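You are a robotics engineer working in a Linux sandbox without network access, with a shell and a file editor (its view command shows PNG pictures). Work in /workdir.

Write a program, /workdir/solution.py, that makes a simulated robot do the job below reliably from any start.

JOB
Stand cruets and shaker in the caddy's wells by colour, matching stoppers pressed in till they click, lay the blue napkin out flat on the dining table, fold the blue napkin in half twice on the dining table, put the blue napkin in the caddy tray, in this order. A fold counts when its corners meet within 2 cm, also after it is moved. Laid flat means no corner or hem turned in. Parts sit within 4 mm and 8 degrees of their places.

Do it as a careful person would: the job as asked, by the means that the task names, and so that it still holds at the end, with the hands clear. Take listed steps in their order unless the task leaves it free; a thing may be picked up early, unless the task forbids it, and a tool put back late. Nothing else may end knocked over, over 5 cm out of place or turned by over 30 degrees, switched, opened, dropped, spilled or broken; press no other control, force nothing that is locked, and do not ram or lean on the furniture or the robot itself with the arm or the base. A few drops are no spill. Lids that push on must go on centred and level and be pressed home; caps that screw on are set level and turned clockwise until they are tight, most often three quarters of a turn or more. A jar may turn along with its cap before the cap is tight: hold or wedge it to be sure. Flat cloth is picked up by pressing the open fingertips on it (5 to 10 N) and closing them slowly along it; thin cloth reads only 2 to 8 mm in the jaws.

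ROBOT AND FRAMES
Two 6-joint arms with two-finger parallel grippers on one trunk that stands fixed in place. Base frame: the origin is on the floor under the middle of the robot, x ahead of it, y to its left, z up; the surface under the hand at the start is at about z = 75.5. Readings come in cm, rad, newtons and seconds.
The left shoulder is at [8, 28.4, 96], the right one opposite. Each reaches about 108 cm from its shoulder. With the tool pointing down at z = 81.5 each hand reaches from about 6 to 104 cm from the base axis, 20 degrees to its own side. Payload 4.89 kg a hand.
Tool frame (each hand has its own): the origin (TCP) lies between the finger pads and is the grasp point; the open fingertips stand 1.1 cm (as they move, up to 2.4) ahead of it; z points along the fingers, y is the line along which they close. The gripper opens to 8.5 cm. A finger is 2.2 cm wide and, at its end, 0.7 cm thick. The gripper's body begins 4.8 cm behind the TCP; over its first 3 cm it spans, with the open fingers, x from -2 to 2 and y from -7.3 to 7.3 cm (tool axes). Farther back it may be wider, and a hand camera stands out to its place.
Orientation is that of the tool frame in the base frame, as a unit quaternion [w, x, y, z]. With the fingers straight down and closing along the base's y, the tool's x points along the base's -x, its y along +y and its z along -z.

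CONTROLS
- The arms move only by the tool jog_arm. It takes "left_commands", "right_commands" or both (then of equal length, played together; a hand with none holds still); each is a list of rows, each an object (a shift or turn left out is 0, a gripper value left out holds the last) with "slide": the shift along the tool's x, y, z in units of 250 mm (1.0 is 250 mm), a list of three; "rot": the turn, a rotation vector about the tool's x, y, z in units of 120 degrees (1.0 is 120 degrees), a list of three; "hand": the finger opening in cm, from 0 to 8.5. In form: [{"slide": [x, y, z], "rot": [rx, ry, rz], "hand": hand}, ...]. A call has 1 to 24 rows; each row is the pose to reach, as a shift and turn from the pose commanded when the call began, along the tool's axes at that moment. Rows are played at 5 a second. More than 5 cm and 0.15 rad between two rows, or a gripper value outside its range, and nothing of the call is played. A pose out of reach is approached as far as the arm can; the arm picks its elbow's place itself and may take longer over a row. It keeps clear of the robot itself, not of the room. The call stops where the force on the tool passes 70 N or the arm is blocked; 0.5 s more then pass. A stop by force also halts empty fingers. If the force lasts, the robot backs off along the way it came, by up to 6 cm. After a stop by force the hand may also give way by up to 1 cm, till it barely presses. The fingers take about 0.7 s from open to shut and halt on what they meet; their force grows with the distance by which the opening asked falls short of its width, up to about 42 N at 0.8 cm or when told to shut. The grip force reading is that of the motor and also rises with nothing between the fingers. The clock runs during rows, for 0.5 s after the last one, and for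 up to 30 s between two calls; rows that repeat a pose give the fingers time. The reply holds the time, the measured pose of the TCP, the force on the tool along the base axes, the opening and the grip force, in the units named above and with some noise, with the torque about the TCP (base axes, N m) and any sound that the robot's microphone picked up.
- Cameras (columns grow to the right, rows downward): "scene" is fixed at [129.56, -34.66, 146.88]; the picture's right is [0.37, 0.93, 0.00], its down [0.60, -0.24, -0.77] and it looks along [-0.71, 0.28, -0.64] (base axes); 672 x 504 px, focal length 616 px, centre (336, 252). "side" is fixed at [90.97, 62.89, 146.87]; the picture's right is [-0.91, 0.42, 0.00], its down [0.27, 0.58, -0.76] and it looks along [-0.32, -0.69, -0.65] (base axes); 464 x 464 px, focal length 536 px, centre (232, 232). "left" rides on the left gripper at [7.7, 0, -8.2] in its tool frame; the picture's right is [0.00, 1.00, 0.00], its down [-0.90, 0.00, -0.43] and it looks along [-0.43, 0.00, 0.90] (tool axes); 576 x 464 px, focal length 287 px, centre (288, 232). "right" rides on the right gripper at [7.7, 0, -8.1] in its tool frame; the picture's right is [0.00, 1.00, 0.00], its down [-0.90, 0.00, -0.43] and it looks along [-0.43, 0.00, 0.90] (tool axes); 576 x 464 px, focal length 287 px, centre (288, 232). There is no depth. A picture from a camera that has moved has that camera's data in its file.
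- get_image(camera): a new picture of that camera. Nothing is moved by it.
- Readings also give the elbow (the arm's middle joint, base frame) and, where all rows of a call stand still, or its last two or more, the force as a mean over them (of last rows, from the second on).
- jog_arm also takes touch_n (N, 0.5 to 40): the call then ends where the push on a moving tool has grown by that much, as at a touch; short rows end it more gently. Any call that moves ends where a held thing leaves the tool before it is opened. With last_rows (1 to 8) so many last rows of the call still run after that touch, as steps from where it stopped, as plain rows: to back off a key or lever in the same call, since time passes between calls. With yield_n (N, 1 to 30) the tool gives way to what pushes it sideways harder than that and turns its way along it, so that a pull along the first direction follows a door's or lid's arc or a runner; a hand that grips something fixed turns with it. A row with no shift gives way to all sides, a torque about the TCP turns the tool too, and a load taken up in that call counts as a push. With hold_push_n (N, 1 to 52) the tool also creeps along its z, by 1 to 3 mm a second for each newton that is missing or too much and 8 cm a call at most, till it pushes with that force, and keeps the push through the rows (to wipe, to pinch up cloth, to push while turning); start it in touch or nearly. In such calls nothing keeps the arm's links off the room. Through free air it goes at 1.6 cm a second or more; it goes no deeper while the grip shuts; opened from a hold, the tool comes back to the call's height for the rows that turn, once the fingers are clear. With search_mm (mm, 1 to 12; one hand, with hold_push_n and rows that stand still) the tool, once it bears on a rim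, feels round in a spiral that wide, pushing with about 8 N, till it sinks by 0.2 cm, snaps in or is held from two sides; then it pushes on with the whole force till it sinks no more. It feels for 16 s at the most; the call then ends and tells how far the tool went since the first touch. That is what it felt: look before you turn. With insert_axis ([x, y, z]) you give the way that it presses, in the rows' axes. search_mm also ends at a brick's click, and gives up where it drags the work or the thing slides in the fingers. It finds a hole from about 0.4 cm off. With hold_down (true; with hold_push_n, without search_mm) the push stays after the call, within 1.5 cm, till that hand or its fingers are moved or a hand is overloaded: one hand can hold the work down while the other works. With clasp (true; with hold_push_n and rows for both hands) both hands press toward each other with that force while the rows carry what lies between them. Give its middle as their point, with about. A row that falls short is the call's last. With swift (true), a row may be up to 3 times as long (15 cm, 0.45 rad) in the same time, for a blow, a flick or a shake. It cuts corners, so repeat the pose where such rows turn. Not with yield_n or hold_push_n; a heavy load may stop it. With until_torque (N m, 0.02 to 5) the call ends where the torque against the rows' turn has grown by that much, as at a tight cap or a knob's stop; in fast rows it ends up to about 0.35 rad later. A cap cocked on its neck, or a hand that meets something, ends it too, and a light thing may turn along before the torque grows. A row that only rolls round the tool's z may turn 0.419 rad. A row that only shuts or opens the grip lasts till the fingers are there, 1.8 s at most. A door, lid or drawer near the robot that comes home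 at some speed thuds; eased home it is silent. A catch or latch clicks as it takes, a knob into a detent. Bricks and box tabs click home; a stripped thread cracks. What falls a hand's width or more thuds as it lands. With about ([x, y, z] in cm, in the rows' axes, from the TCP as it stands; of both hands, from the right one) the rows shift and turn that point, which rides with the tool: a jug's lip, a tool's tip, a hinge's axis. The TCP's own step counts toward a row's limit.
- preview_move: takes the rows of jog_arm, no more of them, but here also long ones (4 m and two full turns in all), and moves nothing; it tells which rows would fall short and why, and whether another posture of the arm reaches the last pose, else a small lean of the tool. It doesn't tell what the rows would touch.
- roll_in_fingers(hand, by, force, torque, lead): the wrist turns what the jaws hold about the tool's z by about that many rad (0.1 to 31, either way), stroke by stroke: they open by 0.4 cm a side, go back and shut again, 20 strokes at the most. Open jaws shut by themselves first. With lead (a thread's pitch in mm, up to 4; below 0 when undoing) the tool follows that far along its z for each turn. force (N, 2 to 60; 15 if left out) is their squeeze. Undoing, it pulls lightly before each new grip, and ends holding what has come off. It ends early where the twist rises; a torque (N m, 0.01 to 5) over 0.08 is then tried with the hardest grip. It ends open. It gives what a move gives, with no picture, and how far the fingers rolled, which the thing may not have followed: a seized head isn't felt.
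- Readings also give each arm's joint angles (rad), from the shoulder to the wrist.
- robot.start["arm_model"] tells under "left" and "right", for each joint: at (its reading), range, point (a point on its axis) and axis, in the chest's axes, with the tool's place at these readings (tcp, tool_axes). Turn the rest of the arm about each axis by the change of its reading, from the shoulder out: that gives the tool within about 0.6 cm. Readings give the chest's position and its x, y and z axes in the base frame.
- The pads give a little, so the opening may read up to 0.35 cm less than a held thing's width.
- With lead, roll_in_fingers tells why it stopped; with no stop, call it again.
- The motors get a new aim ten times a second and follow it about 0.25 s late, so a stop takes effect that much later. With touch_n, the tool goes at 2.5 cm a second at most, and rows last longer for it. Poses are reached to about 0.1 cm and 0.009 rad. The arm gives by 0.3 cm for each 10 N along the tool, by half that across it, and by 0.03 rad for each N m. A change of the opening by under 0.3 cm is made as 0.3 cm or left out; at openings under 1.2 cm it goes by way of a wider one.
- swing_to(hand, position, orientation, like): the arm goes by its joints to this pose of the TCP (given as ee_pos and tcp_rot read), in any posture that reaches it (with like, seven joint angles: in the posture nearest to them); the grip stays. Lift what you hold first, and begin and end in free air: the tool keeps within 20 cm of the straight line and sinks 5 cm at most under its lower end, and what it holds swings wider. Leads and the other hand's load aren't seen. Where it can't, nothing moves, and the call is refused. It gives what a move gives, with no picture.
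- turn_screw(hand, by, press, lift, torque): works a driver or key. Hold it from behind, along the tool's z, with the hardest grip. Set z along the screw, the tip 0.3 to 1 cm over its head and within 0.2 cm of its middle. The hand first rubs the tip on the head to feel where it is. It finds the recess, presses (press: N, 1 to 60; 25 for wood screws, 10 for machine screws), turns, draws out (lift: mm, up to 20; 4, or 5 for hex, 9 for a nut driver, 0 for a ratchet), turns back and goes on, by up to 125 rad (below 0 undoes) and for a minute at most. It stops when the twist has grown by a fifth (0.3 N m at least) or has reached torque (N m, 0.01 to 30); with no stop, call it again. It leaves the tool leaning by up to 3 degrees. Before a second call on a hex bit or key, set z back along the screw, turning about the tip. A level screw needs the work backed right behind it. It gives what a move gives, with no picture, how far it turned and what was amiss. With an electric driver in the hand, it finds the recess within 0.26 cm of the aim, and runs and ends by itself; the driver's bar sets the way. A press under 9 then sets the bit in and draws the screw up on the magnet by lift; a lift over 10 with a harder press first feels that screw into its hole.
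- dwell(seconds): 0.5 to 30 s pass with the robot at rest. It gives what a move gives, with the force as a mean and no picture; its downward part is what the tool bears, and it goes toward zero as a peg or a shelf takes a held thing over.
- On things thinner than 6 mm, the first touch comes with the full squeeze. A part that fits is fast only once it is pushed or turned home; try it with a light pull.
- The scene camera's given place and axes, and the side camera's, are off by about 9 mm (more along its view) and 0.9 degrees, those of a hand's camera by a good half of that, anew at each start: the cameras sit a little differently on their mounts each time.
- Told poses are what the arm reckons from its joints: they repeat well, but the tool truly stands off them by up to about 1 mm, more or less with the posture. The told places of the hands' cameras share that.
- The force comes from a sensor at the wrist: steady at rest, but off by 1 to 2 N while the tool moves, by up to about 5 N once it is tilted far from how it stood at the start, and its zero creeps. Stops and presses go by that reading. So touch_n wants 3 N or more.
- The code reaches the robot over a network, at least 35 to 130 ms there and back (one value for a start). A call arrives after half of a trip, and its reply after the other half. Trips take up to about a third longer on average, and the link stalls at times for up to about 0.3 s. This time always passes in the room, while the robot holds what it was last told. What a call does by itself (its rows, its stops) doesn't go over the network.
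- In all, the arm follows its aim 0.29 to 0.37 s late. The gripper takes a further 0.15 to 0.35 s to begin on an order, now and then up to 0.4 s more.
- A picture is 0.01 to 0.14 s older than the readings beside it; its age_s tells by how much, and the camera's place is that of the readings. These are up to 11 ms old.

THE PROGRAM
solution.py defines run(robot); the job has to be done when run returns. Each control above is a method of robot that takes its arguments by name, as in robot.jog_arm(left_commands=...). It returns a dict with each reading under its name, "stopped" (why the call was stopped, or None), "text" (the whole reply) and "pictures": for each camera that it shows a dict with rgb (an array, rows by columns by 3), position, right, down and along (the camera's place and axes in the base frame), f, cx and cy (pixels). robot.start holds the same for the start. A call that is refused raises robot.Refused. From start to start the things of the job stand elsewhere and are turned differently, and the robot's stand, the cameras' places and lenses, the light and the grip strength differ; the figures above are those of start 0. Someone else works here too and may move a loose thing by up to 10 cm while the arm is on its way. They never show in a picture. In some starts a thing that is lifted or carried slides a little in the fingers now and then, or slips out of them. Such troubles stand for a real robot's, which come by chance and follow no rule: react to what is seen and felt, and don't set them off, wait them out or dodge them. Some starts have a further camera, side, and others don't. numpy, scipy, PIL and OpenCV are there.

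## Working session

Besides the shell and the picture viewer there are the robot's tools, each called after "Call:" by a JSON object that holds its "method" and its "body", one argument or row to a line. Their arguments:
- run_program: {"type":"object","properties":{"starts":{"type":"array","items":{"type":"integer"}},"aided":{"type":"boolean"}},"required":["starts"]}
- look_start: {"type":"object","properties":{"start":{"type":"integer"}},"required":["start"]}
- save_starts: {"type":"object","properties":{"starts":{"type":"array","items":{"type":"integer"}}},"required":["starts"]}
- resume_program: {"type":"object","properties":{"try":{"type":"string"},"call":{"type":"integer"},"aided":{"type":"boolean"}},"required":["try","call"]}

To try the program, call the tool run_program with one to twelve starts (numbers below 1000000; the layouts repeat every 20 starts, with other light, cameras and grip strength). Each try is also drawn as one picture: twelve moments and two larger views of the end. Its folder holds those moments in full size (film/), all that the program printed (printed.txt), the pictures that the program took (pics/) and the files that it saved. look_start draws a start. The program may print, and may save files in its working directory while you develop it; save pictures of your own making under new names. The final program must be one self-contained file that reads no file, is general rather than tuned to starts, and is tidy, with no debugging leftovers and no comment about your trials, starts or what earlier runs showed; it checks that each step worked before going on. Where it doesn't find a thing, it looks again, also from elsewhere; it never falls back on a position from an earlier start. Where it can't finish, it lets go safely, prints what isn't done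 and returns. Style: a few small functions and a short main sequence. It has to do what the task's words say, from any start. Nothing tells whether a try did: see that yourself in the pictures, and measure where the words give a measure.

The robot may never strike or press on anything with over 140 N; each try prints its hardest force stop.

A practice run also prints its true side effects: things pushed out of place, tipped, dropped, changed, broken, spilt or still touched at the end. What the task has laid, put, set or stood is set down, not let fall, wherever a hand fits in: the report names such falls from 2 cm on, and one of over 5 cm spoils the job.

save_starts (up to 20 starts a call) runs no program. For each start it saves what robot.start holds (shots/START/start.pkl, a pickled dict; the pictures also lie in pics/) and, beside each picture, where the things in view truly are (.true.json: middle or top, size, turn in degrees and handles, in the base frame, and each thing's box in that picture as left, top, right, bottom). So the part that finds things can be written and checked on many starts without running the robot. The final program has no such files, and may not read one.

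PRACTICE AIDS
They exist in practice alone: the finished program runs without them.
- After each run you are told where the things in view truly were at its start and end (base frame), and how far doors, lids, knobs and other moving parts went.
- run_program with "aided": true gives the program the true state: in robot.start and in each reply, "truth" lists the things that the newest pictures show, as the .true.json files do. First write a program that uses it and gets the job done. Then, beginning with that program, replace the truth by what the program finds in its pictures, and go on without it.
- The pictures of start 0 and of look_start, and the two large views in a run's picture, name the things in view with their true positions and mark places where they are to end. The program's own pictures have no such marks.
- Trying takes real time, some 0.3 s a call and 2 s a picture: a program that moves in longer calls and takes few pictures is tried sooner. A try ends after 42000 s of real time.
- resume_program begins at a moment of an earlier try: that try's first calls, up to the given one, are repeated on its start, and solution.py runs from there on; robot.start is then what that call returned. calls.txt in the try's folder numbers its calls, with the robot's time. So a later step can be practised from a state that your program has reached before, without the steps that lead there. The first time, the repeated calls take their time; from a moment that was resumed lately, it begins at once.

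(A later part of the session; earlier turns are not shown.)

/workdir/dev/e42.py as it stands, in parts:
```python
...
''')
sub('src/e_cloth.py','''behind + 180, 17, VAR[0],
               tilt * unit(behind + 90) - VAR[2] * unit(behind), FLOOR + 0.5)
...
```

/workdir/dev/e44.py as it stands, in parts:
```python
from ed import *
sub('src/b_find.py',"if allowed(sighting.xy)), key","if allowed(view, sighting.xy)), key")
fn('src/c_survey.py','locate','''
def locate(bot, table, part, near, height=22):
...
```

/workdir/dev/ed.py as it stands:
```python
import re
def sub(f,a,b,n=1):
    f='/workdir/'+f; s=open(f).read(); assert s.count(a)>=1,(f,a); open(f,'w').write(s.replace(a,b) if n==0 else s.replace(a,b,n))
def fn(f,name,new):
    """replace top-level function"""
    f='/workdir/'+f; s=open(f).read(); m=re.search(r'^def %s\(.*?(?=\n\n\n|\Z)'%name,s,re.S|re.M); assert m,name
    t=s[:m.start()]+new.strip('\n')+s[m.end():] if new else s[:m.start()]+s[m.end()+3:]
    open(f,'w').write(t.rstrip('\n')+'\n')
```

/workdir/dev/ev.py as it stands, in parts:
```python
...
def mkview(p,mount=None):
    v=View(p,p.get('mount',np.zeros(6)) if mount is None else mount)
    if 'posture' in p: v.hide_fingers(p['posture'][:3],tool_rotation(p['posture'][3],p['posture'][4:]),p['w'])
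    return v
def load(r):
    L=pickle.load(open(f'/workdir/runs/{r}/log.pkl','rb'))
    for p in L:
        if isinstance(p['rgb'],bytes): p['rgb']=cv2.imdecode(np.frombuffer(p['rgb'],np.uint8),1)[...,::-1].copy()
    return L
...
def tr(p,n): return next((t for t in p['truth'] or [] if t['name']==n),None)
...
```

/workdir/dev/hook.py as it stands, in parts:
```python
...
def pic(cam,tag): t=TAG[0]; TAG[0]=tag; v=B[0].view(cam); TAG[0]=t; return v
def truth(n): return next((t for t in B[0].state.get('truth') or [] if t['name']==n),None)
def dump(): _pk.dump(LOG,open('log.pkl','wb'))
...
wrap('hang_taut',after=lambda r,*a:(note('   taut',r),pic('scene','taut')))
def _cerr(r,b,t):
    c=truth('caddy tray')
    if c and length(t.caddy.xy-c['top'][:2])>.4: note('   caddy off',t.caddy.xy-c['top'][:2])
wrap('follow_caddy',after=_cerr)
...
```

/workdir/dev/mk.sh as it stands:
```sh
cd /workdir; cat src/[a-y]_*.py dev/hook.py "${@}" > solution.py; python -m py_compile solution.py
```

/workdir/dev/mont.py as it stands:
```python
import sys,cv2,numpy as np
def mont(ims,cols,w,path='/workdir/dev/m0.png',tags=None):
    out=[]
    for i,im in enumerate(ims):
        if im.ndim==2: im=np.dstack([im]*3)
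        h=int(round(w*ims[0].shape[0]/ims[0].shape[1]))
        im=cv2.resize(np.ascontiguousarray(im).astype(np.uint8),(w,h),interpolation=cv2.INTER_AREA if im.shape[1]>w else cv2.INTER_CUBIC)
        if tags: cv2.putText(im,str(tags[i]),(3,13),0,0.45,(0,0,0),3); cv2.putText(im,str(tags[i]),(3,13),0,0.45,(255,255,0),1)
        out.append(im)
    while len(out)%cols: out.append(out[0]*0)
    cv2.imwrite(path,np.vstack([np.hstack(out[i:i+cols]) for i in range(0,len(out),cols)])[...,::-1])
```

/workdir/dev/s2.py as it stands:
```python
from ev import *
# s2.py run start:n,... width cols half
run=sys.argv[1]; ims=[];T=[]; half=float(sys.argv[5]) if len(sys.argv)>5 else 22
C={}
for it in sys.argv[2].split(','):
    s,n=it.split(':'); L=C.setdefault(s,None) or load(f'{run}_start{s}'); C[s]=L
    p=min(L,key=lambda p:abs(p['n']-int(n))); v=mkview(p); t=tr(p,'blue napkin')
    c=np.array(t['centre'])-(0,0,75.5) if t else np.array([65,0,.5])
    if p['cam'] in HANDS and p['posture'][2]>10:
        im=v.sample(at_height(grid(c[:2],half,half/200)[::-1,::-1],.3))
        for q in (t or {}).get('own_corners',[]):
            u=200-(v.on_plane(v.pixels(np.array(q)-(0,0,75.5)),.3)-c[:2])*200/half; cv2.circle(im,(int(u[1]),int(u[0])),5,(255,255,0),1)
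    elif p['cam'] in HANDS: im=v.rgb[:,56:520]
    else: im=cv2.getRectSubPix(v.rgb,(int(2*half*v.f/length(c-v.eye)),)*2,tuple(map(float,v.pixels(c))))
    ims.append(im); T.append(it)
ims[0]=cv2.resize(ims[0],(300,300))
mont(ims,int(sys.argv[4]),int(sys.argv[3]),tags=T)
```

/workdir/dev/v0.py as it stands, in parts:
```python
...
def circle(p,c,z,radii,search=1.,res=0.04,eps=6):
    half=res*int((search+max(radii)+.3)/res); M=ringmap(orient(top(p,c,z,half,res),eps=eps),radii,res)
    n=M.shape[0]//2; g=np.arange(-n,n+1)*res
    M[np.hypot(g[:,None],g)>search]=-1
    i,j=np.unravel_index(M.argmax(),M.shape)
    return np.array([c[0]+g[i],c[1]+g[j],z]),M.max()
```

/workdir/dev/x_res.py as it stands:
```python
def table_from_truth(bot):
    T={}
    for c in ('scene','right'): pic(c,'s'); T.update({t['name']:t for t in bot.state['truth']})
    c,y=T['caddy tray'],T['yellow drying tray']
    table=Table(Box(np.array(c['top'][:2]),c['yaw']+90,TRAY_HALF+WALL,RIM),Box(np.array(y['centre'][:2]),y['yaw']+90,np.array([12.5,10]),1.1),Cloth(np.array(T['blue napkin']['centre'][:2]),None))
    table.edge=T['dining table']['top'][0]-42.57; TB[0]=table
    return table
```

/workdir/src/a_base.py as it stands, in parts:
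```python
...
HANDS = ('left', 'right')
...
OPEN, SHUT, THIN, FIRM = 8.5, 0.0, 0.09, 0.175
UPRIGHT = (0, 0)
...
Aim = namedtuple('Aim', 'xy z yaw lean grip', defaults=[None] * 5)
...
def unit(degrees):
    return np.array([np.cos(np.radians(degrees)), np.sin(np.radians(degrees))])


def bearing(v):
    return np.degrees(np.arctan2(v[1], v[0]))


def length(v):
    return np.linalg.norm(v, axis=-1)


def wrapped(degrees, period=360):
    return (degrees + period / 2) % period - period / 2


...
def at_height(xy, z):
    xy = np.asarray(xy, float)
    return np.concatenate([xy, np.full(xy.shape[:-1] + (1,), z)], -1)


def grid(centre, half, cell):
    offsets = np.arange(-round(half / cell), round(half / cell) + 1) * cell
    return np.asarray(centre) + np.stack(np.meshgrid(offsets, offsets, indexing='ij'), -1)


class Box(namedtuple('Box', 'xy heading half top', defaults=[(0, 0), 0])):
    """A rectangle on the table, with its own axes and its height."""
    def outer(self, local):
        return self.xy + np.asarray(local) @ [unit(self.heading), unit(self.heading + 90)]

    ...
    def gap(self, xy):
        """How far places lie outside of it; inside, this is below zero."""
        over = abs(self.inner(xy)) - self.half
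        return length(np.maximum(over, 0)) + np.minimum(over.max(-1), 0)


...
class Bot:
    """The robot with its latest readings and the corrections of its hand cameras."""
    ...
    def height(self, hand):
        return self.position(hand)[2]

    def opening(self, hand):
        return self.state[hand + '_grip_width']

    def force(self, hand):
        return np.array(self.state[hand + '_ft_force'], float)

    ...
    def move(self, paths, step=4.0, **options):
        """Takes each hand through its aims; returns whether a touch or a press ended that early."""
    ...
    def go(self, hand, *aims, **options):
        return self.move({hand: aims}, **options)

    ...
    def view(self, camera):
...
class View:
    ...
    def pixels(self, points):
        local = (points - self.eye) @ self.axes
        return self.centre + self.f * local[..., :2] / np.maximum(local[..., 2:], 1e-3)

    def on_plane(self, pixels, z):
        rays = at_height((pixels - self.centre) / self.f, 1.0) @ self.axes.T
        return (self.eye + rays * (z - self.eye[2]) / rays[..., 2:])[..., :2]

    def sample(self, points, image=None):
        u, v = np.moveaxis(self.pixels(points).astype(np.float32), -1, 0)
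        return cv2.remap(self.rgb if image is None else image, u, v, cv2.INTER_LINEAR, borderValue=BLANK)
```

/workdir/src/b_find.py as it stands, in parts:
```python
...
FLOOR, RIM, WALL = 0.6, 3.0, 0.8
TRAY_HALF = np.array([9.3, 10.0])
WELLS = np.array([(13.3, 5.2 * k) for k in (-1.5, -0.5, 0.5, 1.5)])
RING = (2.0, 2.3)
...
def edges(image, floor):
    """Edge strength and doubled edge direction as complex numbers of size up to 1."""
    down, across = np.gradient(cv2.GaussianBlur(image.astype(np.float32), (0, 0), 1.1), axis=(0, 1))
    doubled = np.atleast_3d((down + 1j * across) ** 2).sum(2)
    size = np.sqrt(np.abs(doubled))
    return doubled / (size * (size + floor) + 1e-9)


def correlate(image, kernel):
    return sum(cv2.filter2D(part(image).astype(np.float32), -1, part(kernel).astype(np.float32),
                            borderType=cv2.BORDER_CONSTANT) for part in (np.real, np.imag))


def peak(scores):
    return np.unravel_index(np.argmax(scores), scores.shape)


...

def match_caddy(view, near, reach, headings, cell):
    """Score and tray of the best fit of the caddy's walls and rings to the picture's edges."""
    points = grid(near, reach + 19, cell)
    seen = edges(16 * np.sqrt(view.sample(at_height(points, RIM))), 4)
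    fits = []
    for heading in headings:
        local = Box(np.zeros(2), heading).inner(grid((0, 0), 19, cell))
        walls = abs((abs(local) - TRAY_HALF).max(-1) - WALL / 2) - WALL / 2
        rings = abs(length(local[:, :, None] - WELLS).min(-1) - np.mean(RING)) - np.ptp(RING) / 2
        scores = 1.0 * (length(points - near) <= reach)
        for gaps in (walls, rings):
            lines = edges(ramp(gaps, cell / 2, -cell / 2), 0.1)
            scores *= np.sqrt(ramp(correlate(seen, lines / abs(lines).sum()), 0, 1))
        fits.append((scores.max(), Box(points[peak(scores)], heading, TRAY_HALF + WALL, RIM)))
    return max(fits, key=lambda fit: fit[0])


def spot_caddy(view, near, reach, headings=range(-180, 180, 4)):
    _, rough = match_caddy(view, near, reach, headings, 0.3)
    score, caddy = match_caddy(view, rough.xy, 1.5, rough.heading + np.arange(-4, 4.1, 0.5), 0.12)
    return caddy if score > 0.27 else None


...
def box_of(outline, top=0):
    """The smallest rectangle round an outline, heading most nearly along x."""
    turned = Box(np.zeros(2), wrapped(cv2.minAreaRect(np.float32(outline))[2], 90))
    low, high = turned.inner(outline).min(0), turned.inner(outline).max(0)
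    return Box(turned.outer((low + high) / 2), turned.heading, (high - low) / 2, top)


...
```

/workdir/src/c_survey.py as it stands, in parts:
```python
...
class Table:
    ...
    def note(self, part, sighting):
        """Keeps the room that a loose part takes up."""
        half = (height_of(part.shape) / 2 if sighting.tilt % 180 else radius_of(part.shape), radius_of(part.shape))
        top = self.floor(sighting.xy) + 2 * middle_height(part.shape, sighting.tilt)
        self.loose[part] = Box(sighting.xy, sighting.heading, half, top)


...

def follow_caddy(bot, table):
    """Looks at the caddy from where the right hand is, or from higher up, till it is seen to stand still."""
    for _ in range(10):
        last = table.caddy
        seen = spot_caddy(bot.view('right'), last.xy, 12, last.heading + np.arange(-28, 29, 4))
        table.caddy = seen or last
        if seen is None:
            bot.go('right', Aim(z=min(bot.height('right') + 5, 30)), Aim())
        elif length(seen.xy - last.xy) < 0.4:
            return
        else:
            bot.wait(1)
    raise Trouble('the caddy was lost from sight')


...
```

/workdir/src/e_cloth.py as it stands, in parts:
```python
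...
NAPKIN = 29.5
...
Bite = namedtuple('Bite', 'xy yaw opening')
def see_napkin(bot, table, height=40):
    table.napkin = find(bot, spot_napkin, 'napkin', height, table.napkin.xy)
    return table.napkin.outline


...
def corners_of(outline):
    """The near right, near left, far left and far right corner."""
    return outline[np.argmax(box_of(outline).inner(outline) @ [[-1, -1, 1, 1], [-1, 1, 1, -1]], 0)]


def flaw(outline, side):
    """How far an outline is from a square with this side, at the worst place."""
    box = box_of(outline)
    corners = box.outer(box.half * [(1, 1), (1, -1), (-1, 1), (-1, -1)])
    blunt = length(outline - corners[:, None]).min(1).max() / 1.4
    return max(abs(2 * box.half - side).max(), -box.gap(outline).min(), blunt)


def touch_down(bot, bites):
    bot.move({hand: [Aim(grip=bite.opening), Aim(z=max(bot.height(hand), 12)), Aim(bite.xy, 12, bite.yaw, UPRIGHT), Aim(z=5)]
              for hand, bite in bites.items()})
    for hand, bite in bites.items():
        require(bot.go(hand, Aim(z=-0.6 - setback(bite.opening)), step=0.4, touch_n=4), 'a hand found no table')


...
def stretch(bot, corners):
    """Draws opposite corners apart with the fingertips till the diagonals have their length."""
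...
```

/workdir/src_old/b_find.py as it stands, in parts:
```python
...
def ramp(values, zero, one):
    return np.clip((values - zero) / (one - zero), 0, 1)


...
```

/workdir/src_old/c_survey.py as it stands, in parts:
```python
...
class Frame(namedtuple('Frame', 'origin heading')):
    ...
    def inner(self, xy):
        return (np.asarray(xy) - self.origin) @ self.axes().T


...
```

View /workdir/dev/m0.png

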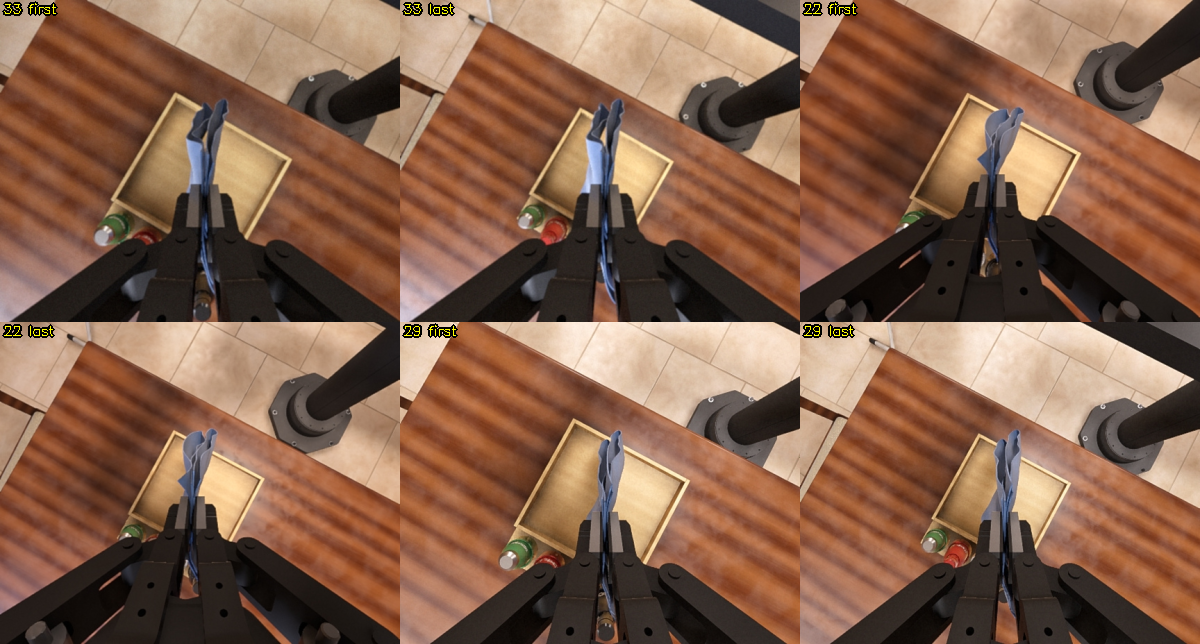

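```bash
cd /workdir/dev; stat -c '%y %n' ../runs/049_start{30,37,20}/* | cut -c9-19,36-80 | head -20; cat > e45.py <<'E'
from ed import *
fn('src/b_find.py','match_caddy','''
def match_caddy(view, near, reach, headings, cell, hidden):
    """Score and tray of the best fit of the caddy's walls and rings to the picture's edges.

    Rings that do not show score as much as hidden.
    """
    points = grid(near, reach + 19, cell)
    seen = edges(16 * np.sqrt(view.sample(at_height(points, RIM))), 4)
    fits = []
    for heading in headings:
        local = Box(np.zeros(2), heading).inner(grid((0, 0), 19, cell))
        walls = abs((abs(local) - TRAY_HALF).max(-1) - WALL / 2) - WALL / 2
        rings = abs(length(local[:, :, None] - WELLS).min(-1) - np.mean(RING)) - np.ptp(RING) / 2
        scores = 1.0 * (length(points - near) <= reach)
        for gaps, least in ((walls, 0), (rings, hidden)):
            lines = edges(ramp(gaps, cell / 2, -cell / 2), 0.1)
            scores *= np.sqrt(np.maximum(correlate(seen, lines / abs(lines).sum()), least))
        fits.append((scores.max(), Box(points[peak(scores)], heading, TRAY_HALF + WALL, RIM)))
    return max(fits, key=lambda fit: fit[0])
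''')
fn('src/b_find.py','spot_caddy','''
def spot_caddy(view, near, reach, headings=range(-180, 180, 4), hidden=0.0):
    _, rough = match_caddy(view, near, reach, headings, 0.3, hidden)
    score, caddy = match_caddy(view, rough.xy, 1.5, rough.heading + np.arange(-4, 4.1, 0.5), 0.12, hidden)
    return caddy if score > 0.27 else None
''')
sub('src/c_survey.py','last.heading + np.arange(-28, 29, 4))','last.heading + np.arange(-28, 29, 4), 0.22)')
E
python e45.py; cat > t12.py <<'E'
from ev import *
for s in sys.argv[1].split(','):
    A=load(f'049_start{s}')
    L=[p for p in A if p['tag'].startswith('adv')][::5]+[p for p in A if p['tag']=='stow'][:2]
    out=[]
    for p in L:
        v=mkview(p); c=tr(p,'caddy tray')
        if not c: continue
        xy=np.array(c['top'][:2]); H=c['yaw']+90+np.arange(-28,29,4)
        def f(near,h):
            _,r=match_caddy(v,near,12,H,.3,h); sc,b=match_caddy(v,r.xy,1.5,r.heading+np.arange(-4,4.1,.5),.12,h); return sc,length(b.xy-xy),b.heading-c['yaw']-90
        out.append('%s %.2f(%.1f,%.0f) f%.2f'%(p['tag'][0],*f(xy,.22),max(f(xy+d,.22)[0] for d in ((0,17),(-16,-5)))))
    print(s,' | '.join(out),flush=True)
E
(python t12.py 33,35,34 > /tmp/a.txt & python t12.py 20,22,29 > /tmp/b.txt; wait); cat /tmp/a.txt /tmp/b.txt
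```

```text
01 00:00:00 ../runs/049_start30/calls.txt
02 00:58:50 ../runs/049_start30/film
01 00:00:00 ../runs/049_start30/film.png
02 00:58:23 ../runs/049_start30/log.pkl
02 00:58:22 ../runs/049_start30/notes.txt
02 00:58:22 ../runs/049_start30/pics
02 00:33:18 ../runs/049_start30/printed.txt
02 00:33:17 ../runs/049_start30/solution.py
01 00:00:00 ../runs/049_start37/calls.txt
02 07:01:21 ../runs/049_start37/film
01 00:00:00 ../runs/049_start37/film.png
02 06:58:19 ../runs/049_start37/log.pkl
02 06:57:39 ../runs/049_start37/notes.txt
02 06:54:40 ../runs/049_start37/pics
02 06:57:46 ../runs/049_start37/printed.txt
02 00:33:59 ../runs/049_start37/solution.py
01 00:00:00 ../runs/049_start20/calls.txt
02 03:26:18 ../runs/049_start20/film
01 00:00:00 ../runs/049_start20/film.png
02 03:24:58 ../runs/049_start20/log.pkl
33 a 0.27(0.3,0) f0.18 | a 0.33(0.3,-0) f0.14 | a 0.36(0.2,0) f0.16 | a 0.32(0.5,0) f0.21 | s 0.32(0.1,0) f0.25 | s 0.31(0.0,0) f0.21
35 a 0.24(6.4,-2) f0.19 | a 0.20(8.8,-18) f0.14 | a 0.32(0.1,-0) f0.19 | a 0.32(0.1,-1) f0.16 | s 0.32(0.1,0) f0.23 | s 0.32(0.0,0) f0.22
34 a 0.36(0.3,-1) f0.16 | a 0.30(0.2,-0) f0.16 | a 0.36(0.3,-0) f0.22 | a 0.33(0.6,2) f0.21 | s 0.32(0.1,0) f0.22 | s 0.32(0.1,0) f0.22
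20 a 0.28(6.0,1) f0.20 | a 0.33(0.2,-1) f0.15 | a 0.18(6.3,-8) f0.16 | a 0.28(0.5,0) f0.19 | s 0.30(0.1,0) f0.22 | s 0.31(0.1,0) f0.23
22 a 0.26(5.9,1) f0.17 | a 0.19(5.9,-6) f0.15 | a 0.20(7.1,-5) f0.15 | a 0.40(0.1,-2) f0.17 | s 0.30(0.2,-0) f0.23 | s 0.30(0.2,-0) f0.21
29 a 0.28(0.5,-2) f0.19 | a 0.29(0.5,-2) f0.15 | a 0.37(0.2,-1) f0.22 | a 0.35(0.4,0) f0.21 | s 0.33(0.1,-0) f0.24 | s 0.32(0.1,-0) f0.22
```

```bash
cd /workdir/dev; cat > e46.py <<'E'
from ed import *
sub('src/c_survey.py','last.heading + np.arange(-28, 29, 4), 0.22)','last.heading + np.arange(-28, 29, 4), hidden)')
sub('src/c_survey.py','def follow_caddy(bot, table):','def follow_caddy(bot, table, hidden=0.0):')
sub('src/e_cloth.py','    follow_caddy(bot, table)\n','    follow_caddy(bot, table, hidden=0.3)\n')
sub('dev/hook.py','def _cerr(r,b,t):','def _cerr(r,b,t,**k):')
sub('dev/hook.py','length(t.caddy.xy-c[\'top\'][:2])>.4','length(t.caddy.xy-c[\'top\'][:2])>.8')
E
python e46.py; python s2.py 049 37:335,37:346,37:378,37:398,37:430,37:554,37:633,37:708,36:322,36:333,36:344,36:377 330 4 20
```

```text
(no output)
```

View /workdir/dev/m0.png

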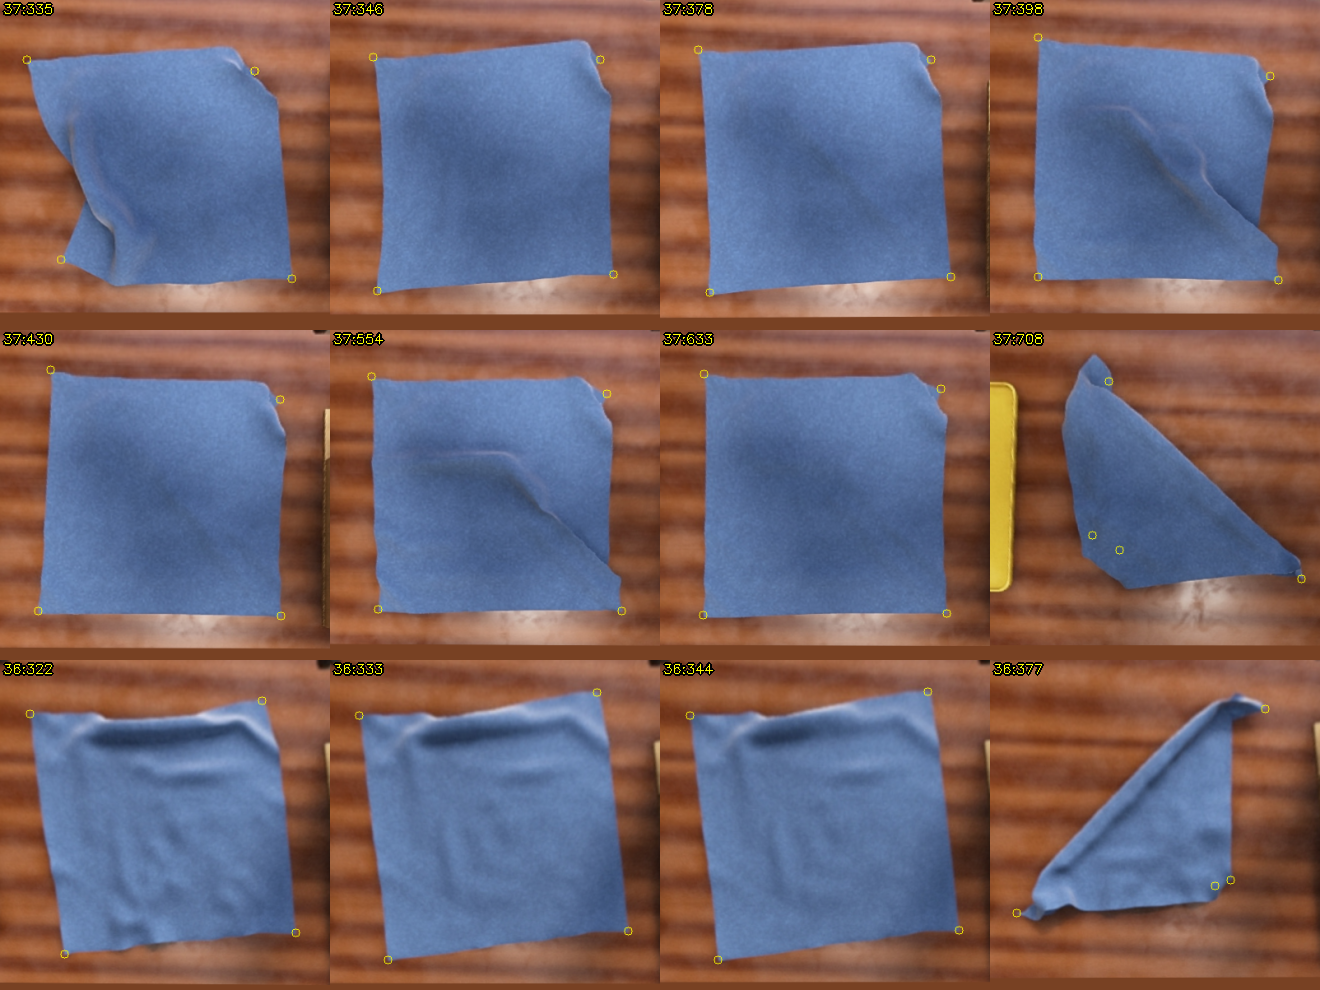

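```bash
cd /workdir/dev; cat > mounts.py <<'E'
# mounts.py RUN_start -> x_mnt.py
import pickle,sys
L=pickle.load(open(f'/workdir/runs/{sys.argv[1]}/log.pkl','rb')); M={p['cam']:p['mount'].tolist() for p in L}
open('/workdir/dev/x_mnt.py','w').write(f'''def restore(robot):
    bot=Bot(robot)
    for k,v in {M!r}.items(): bot.mount[k]=np.array(v)
    return bot,table_from_truth(bot)
def closeup(bot,hand,xy,yaw,tag='close',lean=25,z=4):
    bot.go(hand,Aim(z=max(bot.height(hand),12)),Aim(xy+unit(yaw)*1.0,12,yaw,UPRIGHT,OPEN)); bot.go(hand,Aim(z=z),Aim()); pic(hand,tag); bot.go(hand,Aim(z=12))
''')
E
python mounts.py 049_start37; cat > x_w.py <<'E'
def wipe(bot,hand,hold,start,end,push,yaw=None):
    other=HANDS[hand=='left']; way=bearing(end-start)
    touch_down(bot,{other:Bite(hold,wrapped(way,180),SHUT),hand:Bite(start,wrapped(way,180) if yaw is None else yaw,SHUT)})
    bot.go(other,Aim(),Aim(),Aim(),hold_push_n=20,hold_down=True)
    bot.go(hand,Aim(),Aim(end),Aim(),step=0.4,hold_push_n=push)
    note('wipe F',bot.force(hand),bot.force(other))
    bot.move({h:[Aim(z=6)] for h in HANDS},step=2)
def run(robot):
    bot,table=restore(robot)
    try:
        o=see_napkin(bot,table); K=corners_of(o); note(truth('blue napkin')['own_corners'])
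        for yaw in (-130,-60,60): closeup(bot,'right',K[3],yaw)
        for push in (4,10):
            K=corners_of(table.napkin.outline); b=box_of(table.napkin.outline); tip=b.outer(b.half*(1,-1)); way=unit(bearing(tip-K[1]))
            wipe(bot,'right',K[1]+4*way,tip-6*way,tip+1.5*way,push)
            o=see_napkin(bot,table); closeup(bot,'right',tip-2*way,-130)
    except Trouble: pass
    finally: dump()
E
sh mk.sh dev/x_res.py dev/x_mnt.py dev/x_w.py
```

```text
(no output)
```

Call:
{"method": "resume_program", "body": {
  "try": "049_start37",
  "call": 346,
  "aided": true
}}

```text
start 37: the program ran to its end; ended at 895 s after 48 calls; force stops 0; side effects: none; picture: runs/050_start37/film.png
truly, at the start (base frame, cm): table caddy middle [66.7, -36.8, 77.0], turned -91.0 degrees; soy cruet middle [65.8, 22.6, 80.0], turned -92.0 degrees; vinegar cruet middle [73.6, 31.4, 80.0], turned -92.0 degrees; chili cruet middle [73.3, 22.4, 80.0], turned -92.0 degrees; sesame shaker middle [66.1, 31.6, 79.2], turned -92.0 degrees; black stopper middle [58.6, 32.9, 77.0], turned -92.0 degrees; white stopper middle [58.3, 21.9, 77.0], turned -92.0 degrees; red stopper middle [58.4, 27.4, 77.0], turned -92.0 degrees; blue napkin middle [66.5, -2.8, 77.4], its own corners [[57.6, -9.1, 75.7], [60.0, -0.1, 75.6], [64.3, 11.4, 77.3], [77.2, -8.6, 75.6]], 33% lying open; dining table top [85.0, -5.0, 75.5], turned 90.0 degrees; caddy tray top [63.6, -36.8, 76.1], turned -91.0 degrees; yellow drying tray middle [65.4, 27.1, 76.0], turned -92.0 degrees
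truly, at the end (base frame, cm): table caddy middle [66.7, -36.8, 77.0], turned -91.0 degrees; soy cruet middle [77.0, -29.1, 80.1], turned -92.0 degrees; vinegar cruet middle [77.0, -34.4, 80.1], turned -92.0 degrees; chili cruet middle [76.9, -39.6, 80.1], turned -93.0 degrees; sesame shaker middle [76.7, -44.8, 79.3], turned -94.0 degrees; black stopper middle [77.0, -29.1, 84.3], turned -93.0 degrees; white stopper middle [77.0, -34.4, 84.3], turned -93.0 degrees; red stopper middle [76.9, -39.6, 84.3], turned -93.0 degrees; blue napkin middle [86.6, -49.7, 77.6], its own corners [[95.3, -51.6, 75.6], [75.0, -42.5, 76.4], [82.0, -47.8, 76.4], [100.9, -56.9, 75.7]], 31% lying open; dining table top [85.0, -5.0, 75.5], turned 90.0 degrees; caddy tray top [63.6, -36.8, 76.1], turned -91.0 degrees; juice jug middle [118.0, -42.0, 82.0], turned 0.0 degrees
```

```bash
cd /workdir/dev; cat ../runs/050_start37/notes.txt | cut -c1-200; cat > s4.py <<'E'
from ev import *
# s4.py run width cols [tags] : all logged pictures after resume (flat rectified, close raw crop)
L=[p for p in load(sys.argv[1]) if p['tag'] in (sys.argv[4] if len(sys.argv)>4 else 'flat,close').split(',')]; ims=[];T=[]
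for k,p in enumerate(L):
    v=mkview(p); t=tr(p,'blue napkin')
    if p['tag']=='flat':
        if k+1<len(L) and L[k+1]['tag']=='flat' and L[k+1]['n']-p['n']<=2: continue
        c=np.array(t['centre'][:2]); im=v.sample(at_height(grid(c,20,.1)[::-1,::-1],.3))
        for q in t['own_corners']:
            u=200-(v.on_plane(v.pixels(np.array(q)-(0,0,75.5)),.3)-c)*10; cv2.circle(im,(int(u[1]),int(u[0])),5,(255,255,0),1)
    else:
        im=v.rgb.copy()
        for q in (t or {}).get('own_corners',[]): cv2.circle(im,tuple(int(a) for a in v.pixels(np.array(q)-(0,0,75.5))),3,(255,255,0),1)
        im=cv2.resize(im[110:390,148:428],(401,401))
    ims.append(im); T.append(str(p['n']))
mont(ims,int(sys.argv[3]),int(sys.argv[2]),tags=T)
E
python s4.py 050_start37 330 4
```

```text
   6 nap t 806 area 0.9 flaw 2.04 [28.9, 30.18] [68.84, -5.34]
   6    true open 0.91 diag 39.16 39.25
   6 [[55.5, -20.2, 75.6], [53.5, 8.6, 75.7], [81.7, 8.9, 76.3], [81.8, -18.6, 75.6]]
  23 wipe F [-6.5, 4.6, 4.9] [1.3, -1.6, 19.2]
  42 nap t 878 area 0.31 flaw 17.93 [11.57, 32.65] [86.34, -50.03]
  42    true R [58.47, -56.9, 0.2, 52.87, -51.6, 0.1] L [39.57, -47.8, 0.9, 32.57, -42.5, 0.9]
  48 TROUBLE an arm did not get to where it was sent
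```

View /workdir/dev/m0.png

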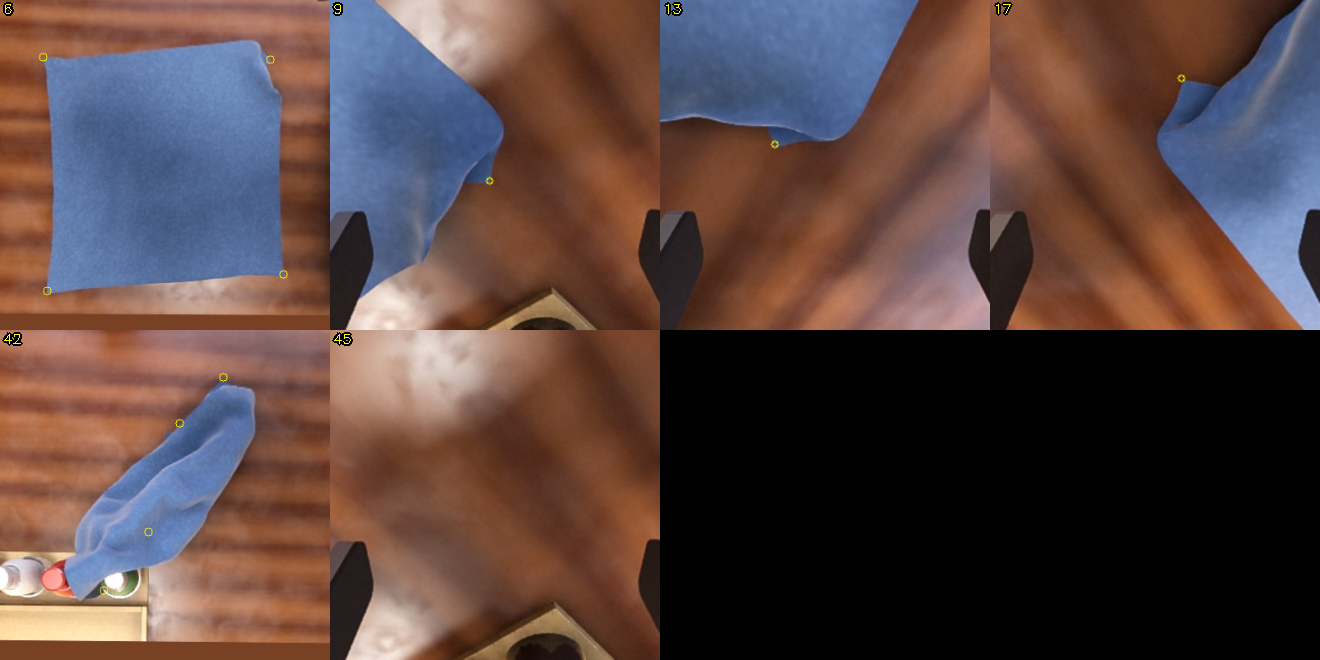

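```bash
cd /workdir/dev; cat > x_w.py <<'E'
def prise(bot,hand,xy,way,push,wide=4.4):
    touch_down(bot,{hand:Bite(xy,wrapped(bearing(way)+90,180),SHUT)})
    grips=(SHUT,SHUT,SHUT,*np.arange(1.3,wide,0.7),*[wide]*4)
    bot.go(hand,*[Aim(xy+way*g/2,grip=g) for g in grips],step=0.8,hold_push_n=push)
    note('prise F',bot.force(hand),bot.opening(hand)); pic(hand,'close')
    bot.go(hand,Aim(z=6),step=2)
def run(robot):
    bot,table=restore(robot)
    try:
        o=see_napkin(bot,table)
        for inset,push in ((0.3,8),(0.7,8),(1.1,8)):
            o=table.napkin.outline; b=box_of(o); tip=b.outer(b.half*(1,-1)); way=unit(b.heading-45)
            K=np.array(truth('blue napkin')['own_corners'])[:,:2]; t=K[np.argmin(length(K-tip))]
            e=o[np.argmin(length(o-tip))]; note('edge',e,'tip',t)
            prise(bot,'right',e-inset*way,way,push)
            o=see_napkin(bot,table)
            if flaw(o,NAPKIN)<1: break
    except Trouble: pass
    finally: dump()
E
sh mk.sh dev/x_res.py dev/x_mnt.py dev/x_w.py
```

```text
(no output)
```

Call:
{"method": "resume_program", "body": {
  "try": "049_start37",
  "call": 346,
  "aided": true
}}

```text
start 37: the program ran to its end; ended at 866 s after 33 calls; force stops 0; side effects: none; picture: runs/051_start37/film.png
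truly, at the start (base frame, cm): table caddy middle [66.7, -36.8, 77.0], turned -91.0 degrees; soy cruet middle [65.8, 22.6, 80.0], turned -92.0 degrees; vinegar cruet middle [73.6, 31.4, 80.0], turned -92.0 degrees; chili cruet middle [73.3, 22.4, 80.0], turned -92.0 degrees; sesame shaker middle [66.1, 31.6, 79.2], turned -92.0 degrees; black stopper middle [58.6, 32.9, 77.0], turned -92.0 degrees; white stopper middle [58.3, 21.9, 77.0], turned -92.0 degrees; red stopper middle [58.4, 27.4, 77.0], turned -92.0 degrees; blue napkin middle [66.5, -2.8, 77.4], its own corners [[57.6, -9.1, 75.7], [60.0, -0.1, 75.6], [64.3, 11.4, 77.3], [77.2, -8.6, 75.6]], 33% lying open; dining table top [85.0, -5.0, 75.5], turned 90.0 degrees; caddy tray top [63.6, -36.8, 76.1], turned -91.0 degrees; yellow drying tray middle [65.4, 27.1, 76.0], turned -92.0 degrees
truly, at the end (base frame, cm): table caddy middle [66.7, -36.8, 77.0], turned -91.0 degrees; soy cruet middle [77.0, -29.1, 80.1], turned -92.0 degrees; vinegar cruet middle [77.0, -34.4, 80.1], turned -92.0 degrees; chili cruet middle [76.9, -39.6, 80.1], turned -93.0 degrees; sesame shaker middle [76.7, -44.8, 79.3], turned -94.0 degrees; black stopper middle [77.0, -29.1, 84.3], turned -93.0 degrees; white stopper middle [77.0, -34.4, 84.3], turned -93.0 degrees; red stopper middle [76.9, -39.6, 84.3], turned -93.0 degrees; blue napkin middle [69.0, -5.8, 75.6], its own corners [[55.5, -20.2, 75.6], [53.5, 8.5, 75.7], [81.7, 8.9, 76.3], [81.6, -18.6, 75.6]], 91% lying open; dining table top [85.0, -5.0, 75.5], turned 90.0 degrees; caddy tray top [63.6, -36.8, 76.1], turned -91.0 degrees; yellow drying tray middle [65.4, 27.1, 76.0], turned -92.0 degrees
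```

```bash
cd /workdir/dev; cat ../runs/051_start37/notes.txt | cut -c1-200; python s4.py 051_start37 330 4
```

```text
   6 nap t 806 area 0.9 flaw 2.01 [28.89, 30.16] [68.85, -5.32]
   6    true open 0.91 diag 39.16 39.25
   6 edge [83.27, -17.27] tip [81.8, -18.6]
   9 prise F [-2.4, -0.3, 8.1] 4.49
  15 nap t 826 area 0.9 flaw 1.95 [29.13, 30.04] [69.02, -5.36]
  15    true open 0.91 diag 39.16 39.11
  15 edge [83.19, -17.05] tip [81.8, -18.5]
  18 prise F [-2.2, 0.9, 7.3] 4.49
  24 nap t 846 area 0.9 flaw 1.96 [28.98, 30.12] [68.96, -5.36]
  24    true open 0.91 diag 39.16 38.97
  24 edge [83.1, -16.98] tip [81.6, -18.5]
  27 prise F [-1.7, 0.5, 7.2] 4.44
  33 nap t 866 area 0.9 flaw 2.09 [28.9, 30.19] [68.92, -5.42]
  33    true open 0.91 diag 39.16 39.04
```

View /workdir/dev/m0.png

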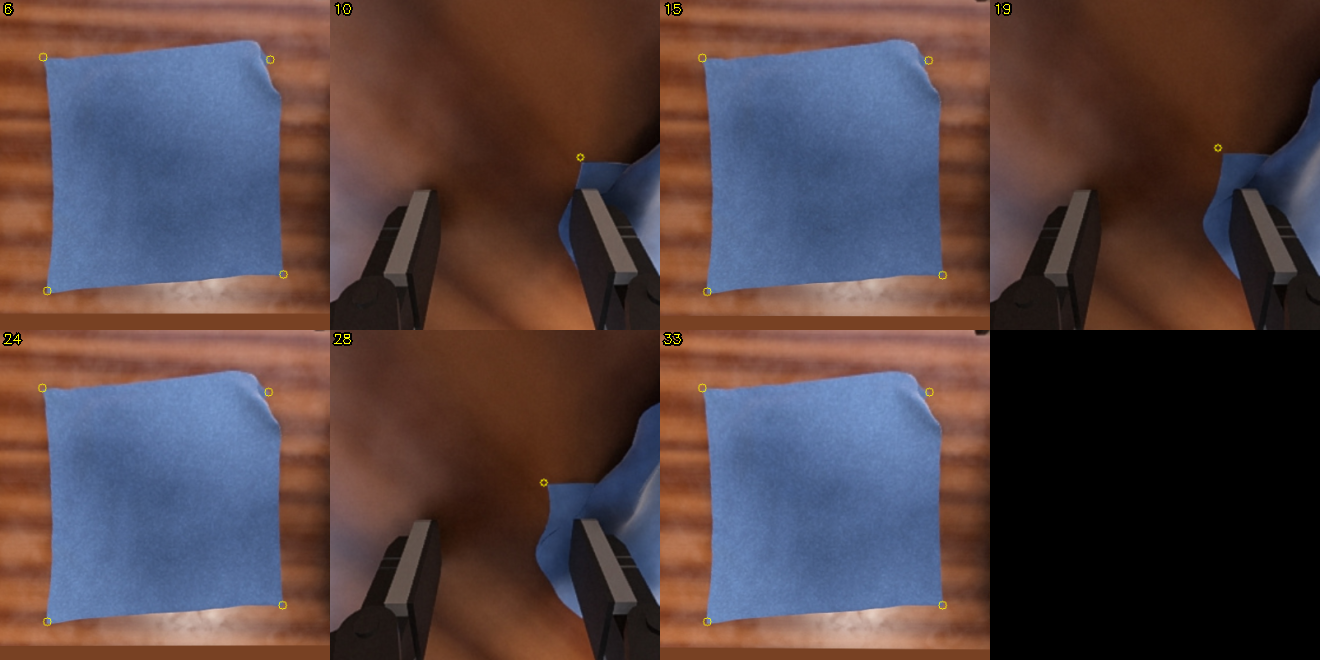

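```bash
cd /workdir/dev; python - <<'E'
s=open('x_w.py').read()
s=s[:s.index('def run')]+'''def run(robot):
    bot,table=restore(robot)
    try:
        o=see_napkin(bot,table)
        for mode,inset,push in (('pin',-0.1,10),('prise',0.6,8),('pin',0.4,10)):
            o=table.napkin.outline; b=box_of(o); tip=b.outer(b.half*(1,-1)); way=unit(b.heading-45)
            K=np.array(truth('blue napkin')['own_corners'])[:,:2]; t=K[np.argmin(length(K-tip))]
            if mode=='prise': prise(bot,'right',t-inset*way,way,push)
            else:
                far=t-24*way; pin=t-inset*way; yaw=wrapped(bearing(way)+90,180)
                touch_down(bot,{'left':Bite(far,wrapped(bearing(way),180),SHUT),'right':Bite(pin,yaw,SHUT)})
                bot.move({'left':[Aim(),Aim(),Aim(),Aim(far-4*way),Aim()],'right':[Aim()]*5},step=.4,hold_push_n=push)
                note('F',bot.force('left'),bot.force('right')); pic('right','close')
                bot.move({'left':[Aim(far-2*way),Aim()],'right':[Aim()]*2},step=.4,hold_push_n=push)
                bot.move({h:[Aim(z=6)] for h in HANDS},step=2)
            o=see_napkin(bot,table)
            if flaw(o,NAPKIN)<1.4: break
    except Trouble: pass
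    finally: dump()
'''
open('x_w.py','w').write(s)
E
sh mk.sh dev/x_res.py dev/x_mnt.py dev/x_w.py
```

```text
(no output)
```

Call:
{"method": "resume_program", "body": {
  "try": "049_start37",
  "call": 346,
  "aided": true
}}

```text
start 37: the program ran to its end; ended at 892 s after 41 calls; force stops 0; side effects: none; picture: runs/052_start37/film.png
truly, at the start (base frame, cm): table caddy middle [66.7, -36.8, 77.0], turned -91.0 degrees; soy cruet middle [65.8, 22.6, 80.0], turned -92.0 degrees; vinegar cruet middle [73.6, 31.4, 80.0], turned -92.0 degrees; chili cruet middle [73.3, 22.4, 80.0], turned -92.0 degrees; sesame shaker middle [66.1, 31.6, 79.2], turned -92.0 degrees; black stopper middle [58.6, 32.9, 77.0], turned -92.0 degrees; white stopper middle [58.3, 21.9, 77.0], turned -92.0 degrees; red stopper middle [58.4, 27.4, 77.0], turned -92.0 degrees; blue napkin middle [66.5, -2.8, 77.4], its own corners [[57.6, -9.1, 75.7], [60.0, -0.1, 75.6], [64.3, 11.4, 77.3], [77.2, -8.6, 75.6]], 33% lying open; dining table top [85.0, -5.0, 75.5], turned 90.0 degrees; caddy tray top [63.6, -36.8, 76.1], turned -91.0 degrees; yellow drying tray middle [65.4, 27.1, 76.0], turned -92.0 degrees
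truly, at the end (base frame, cm): table caddy middle [66.7, -36.8, 77.0], turned -91.0 degrees; soy cruet middle [77.0, -29.1, 80.1], turned -92.0 degrees; vinegar cruet middle [77.0, -34.4, 80.1], turned -92.0 degrees; chili cruet middle [76.9, -39.6, 80.1], turned -93.0 degrees; sesame shaker middle [76.7, -44.8, 79.3], turned -94.0 degrees; black stopper middle [77.0, -29.1, 84.3], turned -93.0 degrees; white stopper middle [77.0, -34.4, 84.3], turned -93.0 degrees; red stopper middle [76.9, -39.6, 84.3], turned -93.0 degrees; blue napkin middle [66.5, -3.9, 75.6], its own corners [[53.4, -18.2, 75.6], [51.1, 10.6, 75.7], [79.7, 9.9, 76.3], [81.4, -18.2, 76.0]], 90% lying open; dining table top [85.0, -5.0, 75.5], turned 90.0 degrees; caddy tray top [63.6, -36.8, 76.1], turned -91.0 degrees; yellow drying tray middle [65.4, 27.1, 76.0], turned -92.0 degrees
```

```bash
cd /workdir/dev; cat ../runs/052_start37/notes.txt | cut -c1-200; python s4.py 052_start37 330 4
```

```text
   6 nap t 806 area 0.9 flaw 2.02 [28.89, 30.16] [68.85, -5.31]
   6    true open 0.91 diag 39.16 39.25
  10 F [2.2, -1.9, 12.3] [-0.4, -0.5, 9.8]
  19 nap t 839 area 0.9 flaw 1.9 [30.11, 28.73] [67.15, -4.23]
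  19    true open 0.91 diag 38.73 41.09
  22 prise F [-1.2, 0.9, 8.1] 4.44
  28 nap t 859 area 0.9 flaw 1.84 [30.23, 28.73] [67.26, -4.19]
  28    true open 0.91 diag 38.73 40.88
  32 F [3.9, -3.5, 10.0] [-2.9, 0.5, 10.1]
  41 nap t 892 area 0.89 flaw 2.33 [30.72, 28.77] [66.31, -3.76]
  41    true open 0.9 diag 38.49 41.8
```

View /workdir/dev/m0.png

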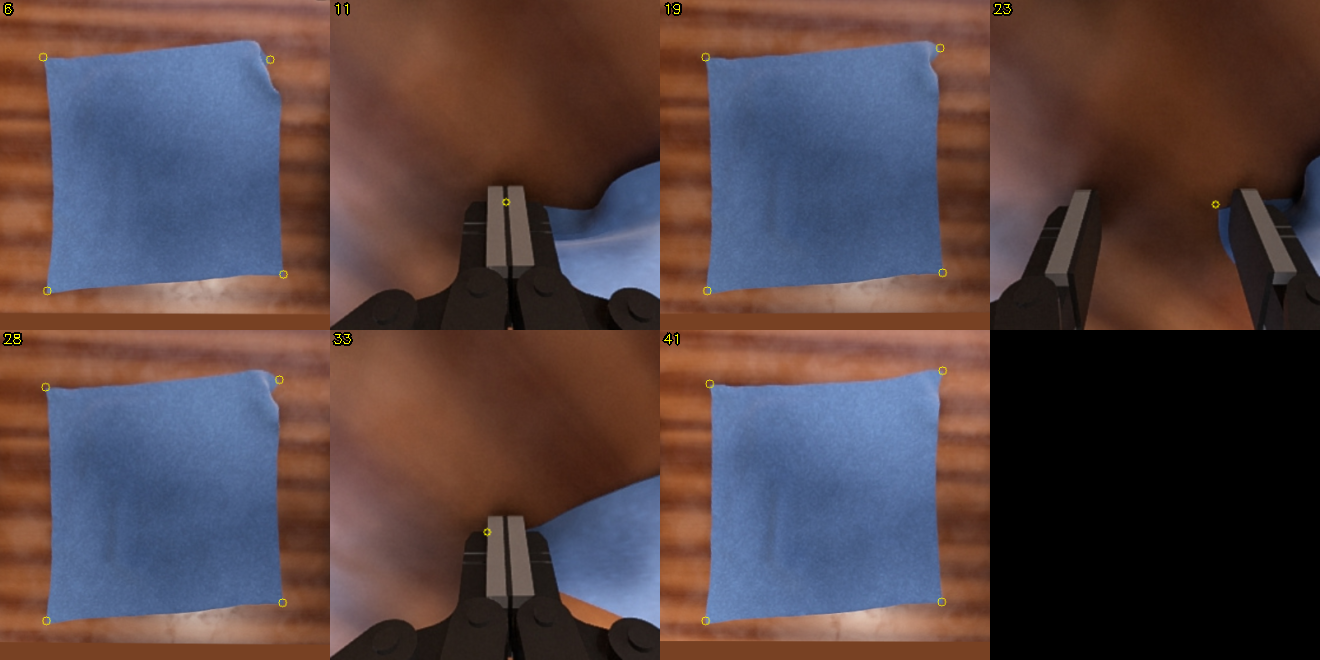

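```bash
cd /workdir/dev; python mounts.py 049_start36; cat > x_w.py <<'E'
def worst(o):
    b=box_of(o); k=np.argmin(b.gap(o)); l=b.inner(o[k]); a=np.argmax(abs(l)-b.half); n=np.zeros(2); n[a]=np.sign(l[a])
    return o[k],b.outer(n)-b.xy
def pull(bot,pts,ways,d,push,back=0):
    touch_down(bot,{h:Bite(p,wrapped(bearing(ways[h])+90,180),SHUT) for h,p in pts.items()})
    bot.move({h:[Aim(),Aim(),Aim(p+d[h]*ways[h]),Aim()] for h,p in pts.items()},step=.4,hold_push_n=push)
    note('F',bot.force('left'),bot.force('right'))
    if back: bot.move({h:[Aim(p+d[h]*(1-back)*ways[h]),Aim()] for h,p in pts.items()},step=.4,hold_push_n=push)
    bot.move({h:[Aim(z=6)] for h in pts},step=2)
def run(robot):
    bot,table=restore(robot)
    try:
        o=see_napkin(bot,table); w,n=worst(o); note(w,n)
        for yaw in (-140,90): closeup(bot,'right',w,yaw)
        pull(bot,{'right':w-5*n},{'right':-n},{'right':4},4)
        o=see_napkin(bot,table); K=corners_of(o); way=unit(bearing(K[2]-K[3]))
        pull(bot,{'left':K[2]-1.1*way-.9*n,'right':K[3]+1.1*way-.9*n},{'left':way,'right':-way},dict.fromkeys(HANDS,(NAPKIN+1.5-length(K[2]-K[3]))/2),8,.5)
        o=see_napkin(bot,table); w,n=worst(o); closeup(bot,'right',w,-140)
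        stretch(bot,corners_of(o)); see_napkin(bot,table)
    except Trouble: pass
    finally: dump()
E
sh mk.sh dev/x_res.py dev/x_mnt.py dev/x_w.py
```

```text
(no output)
```

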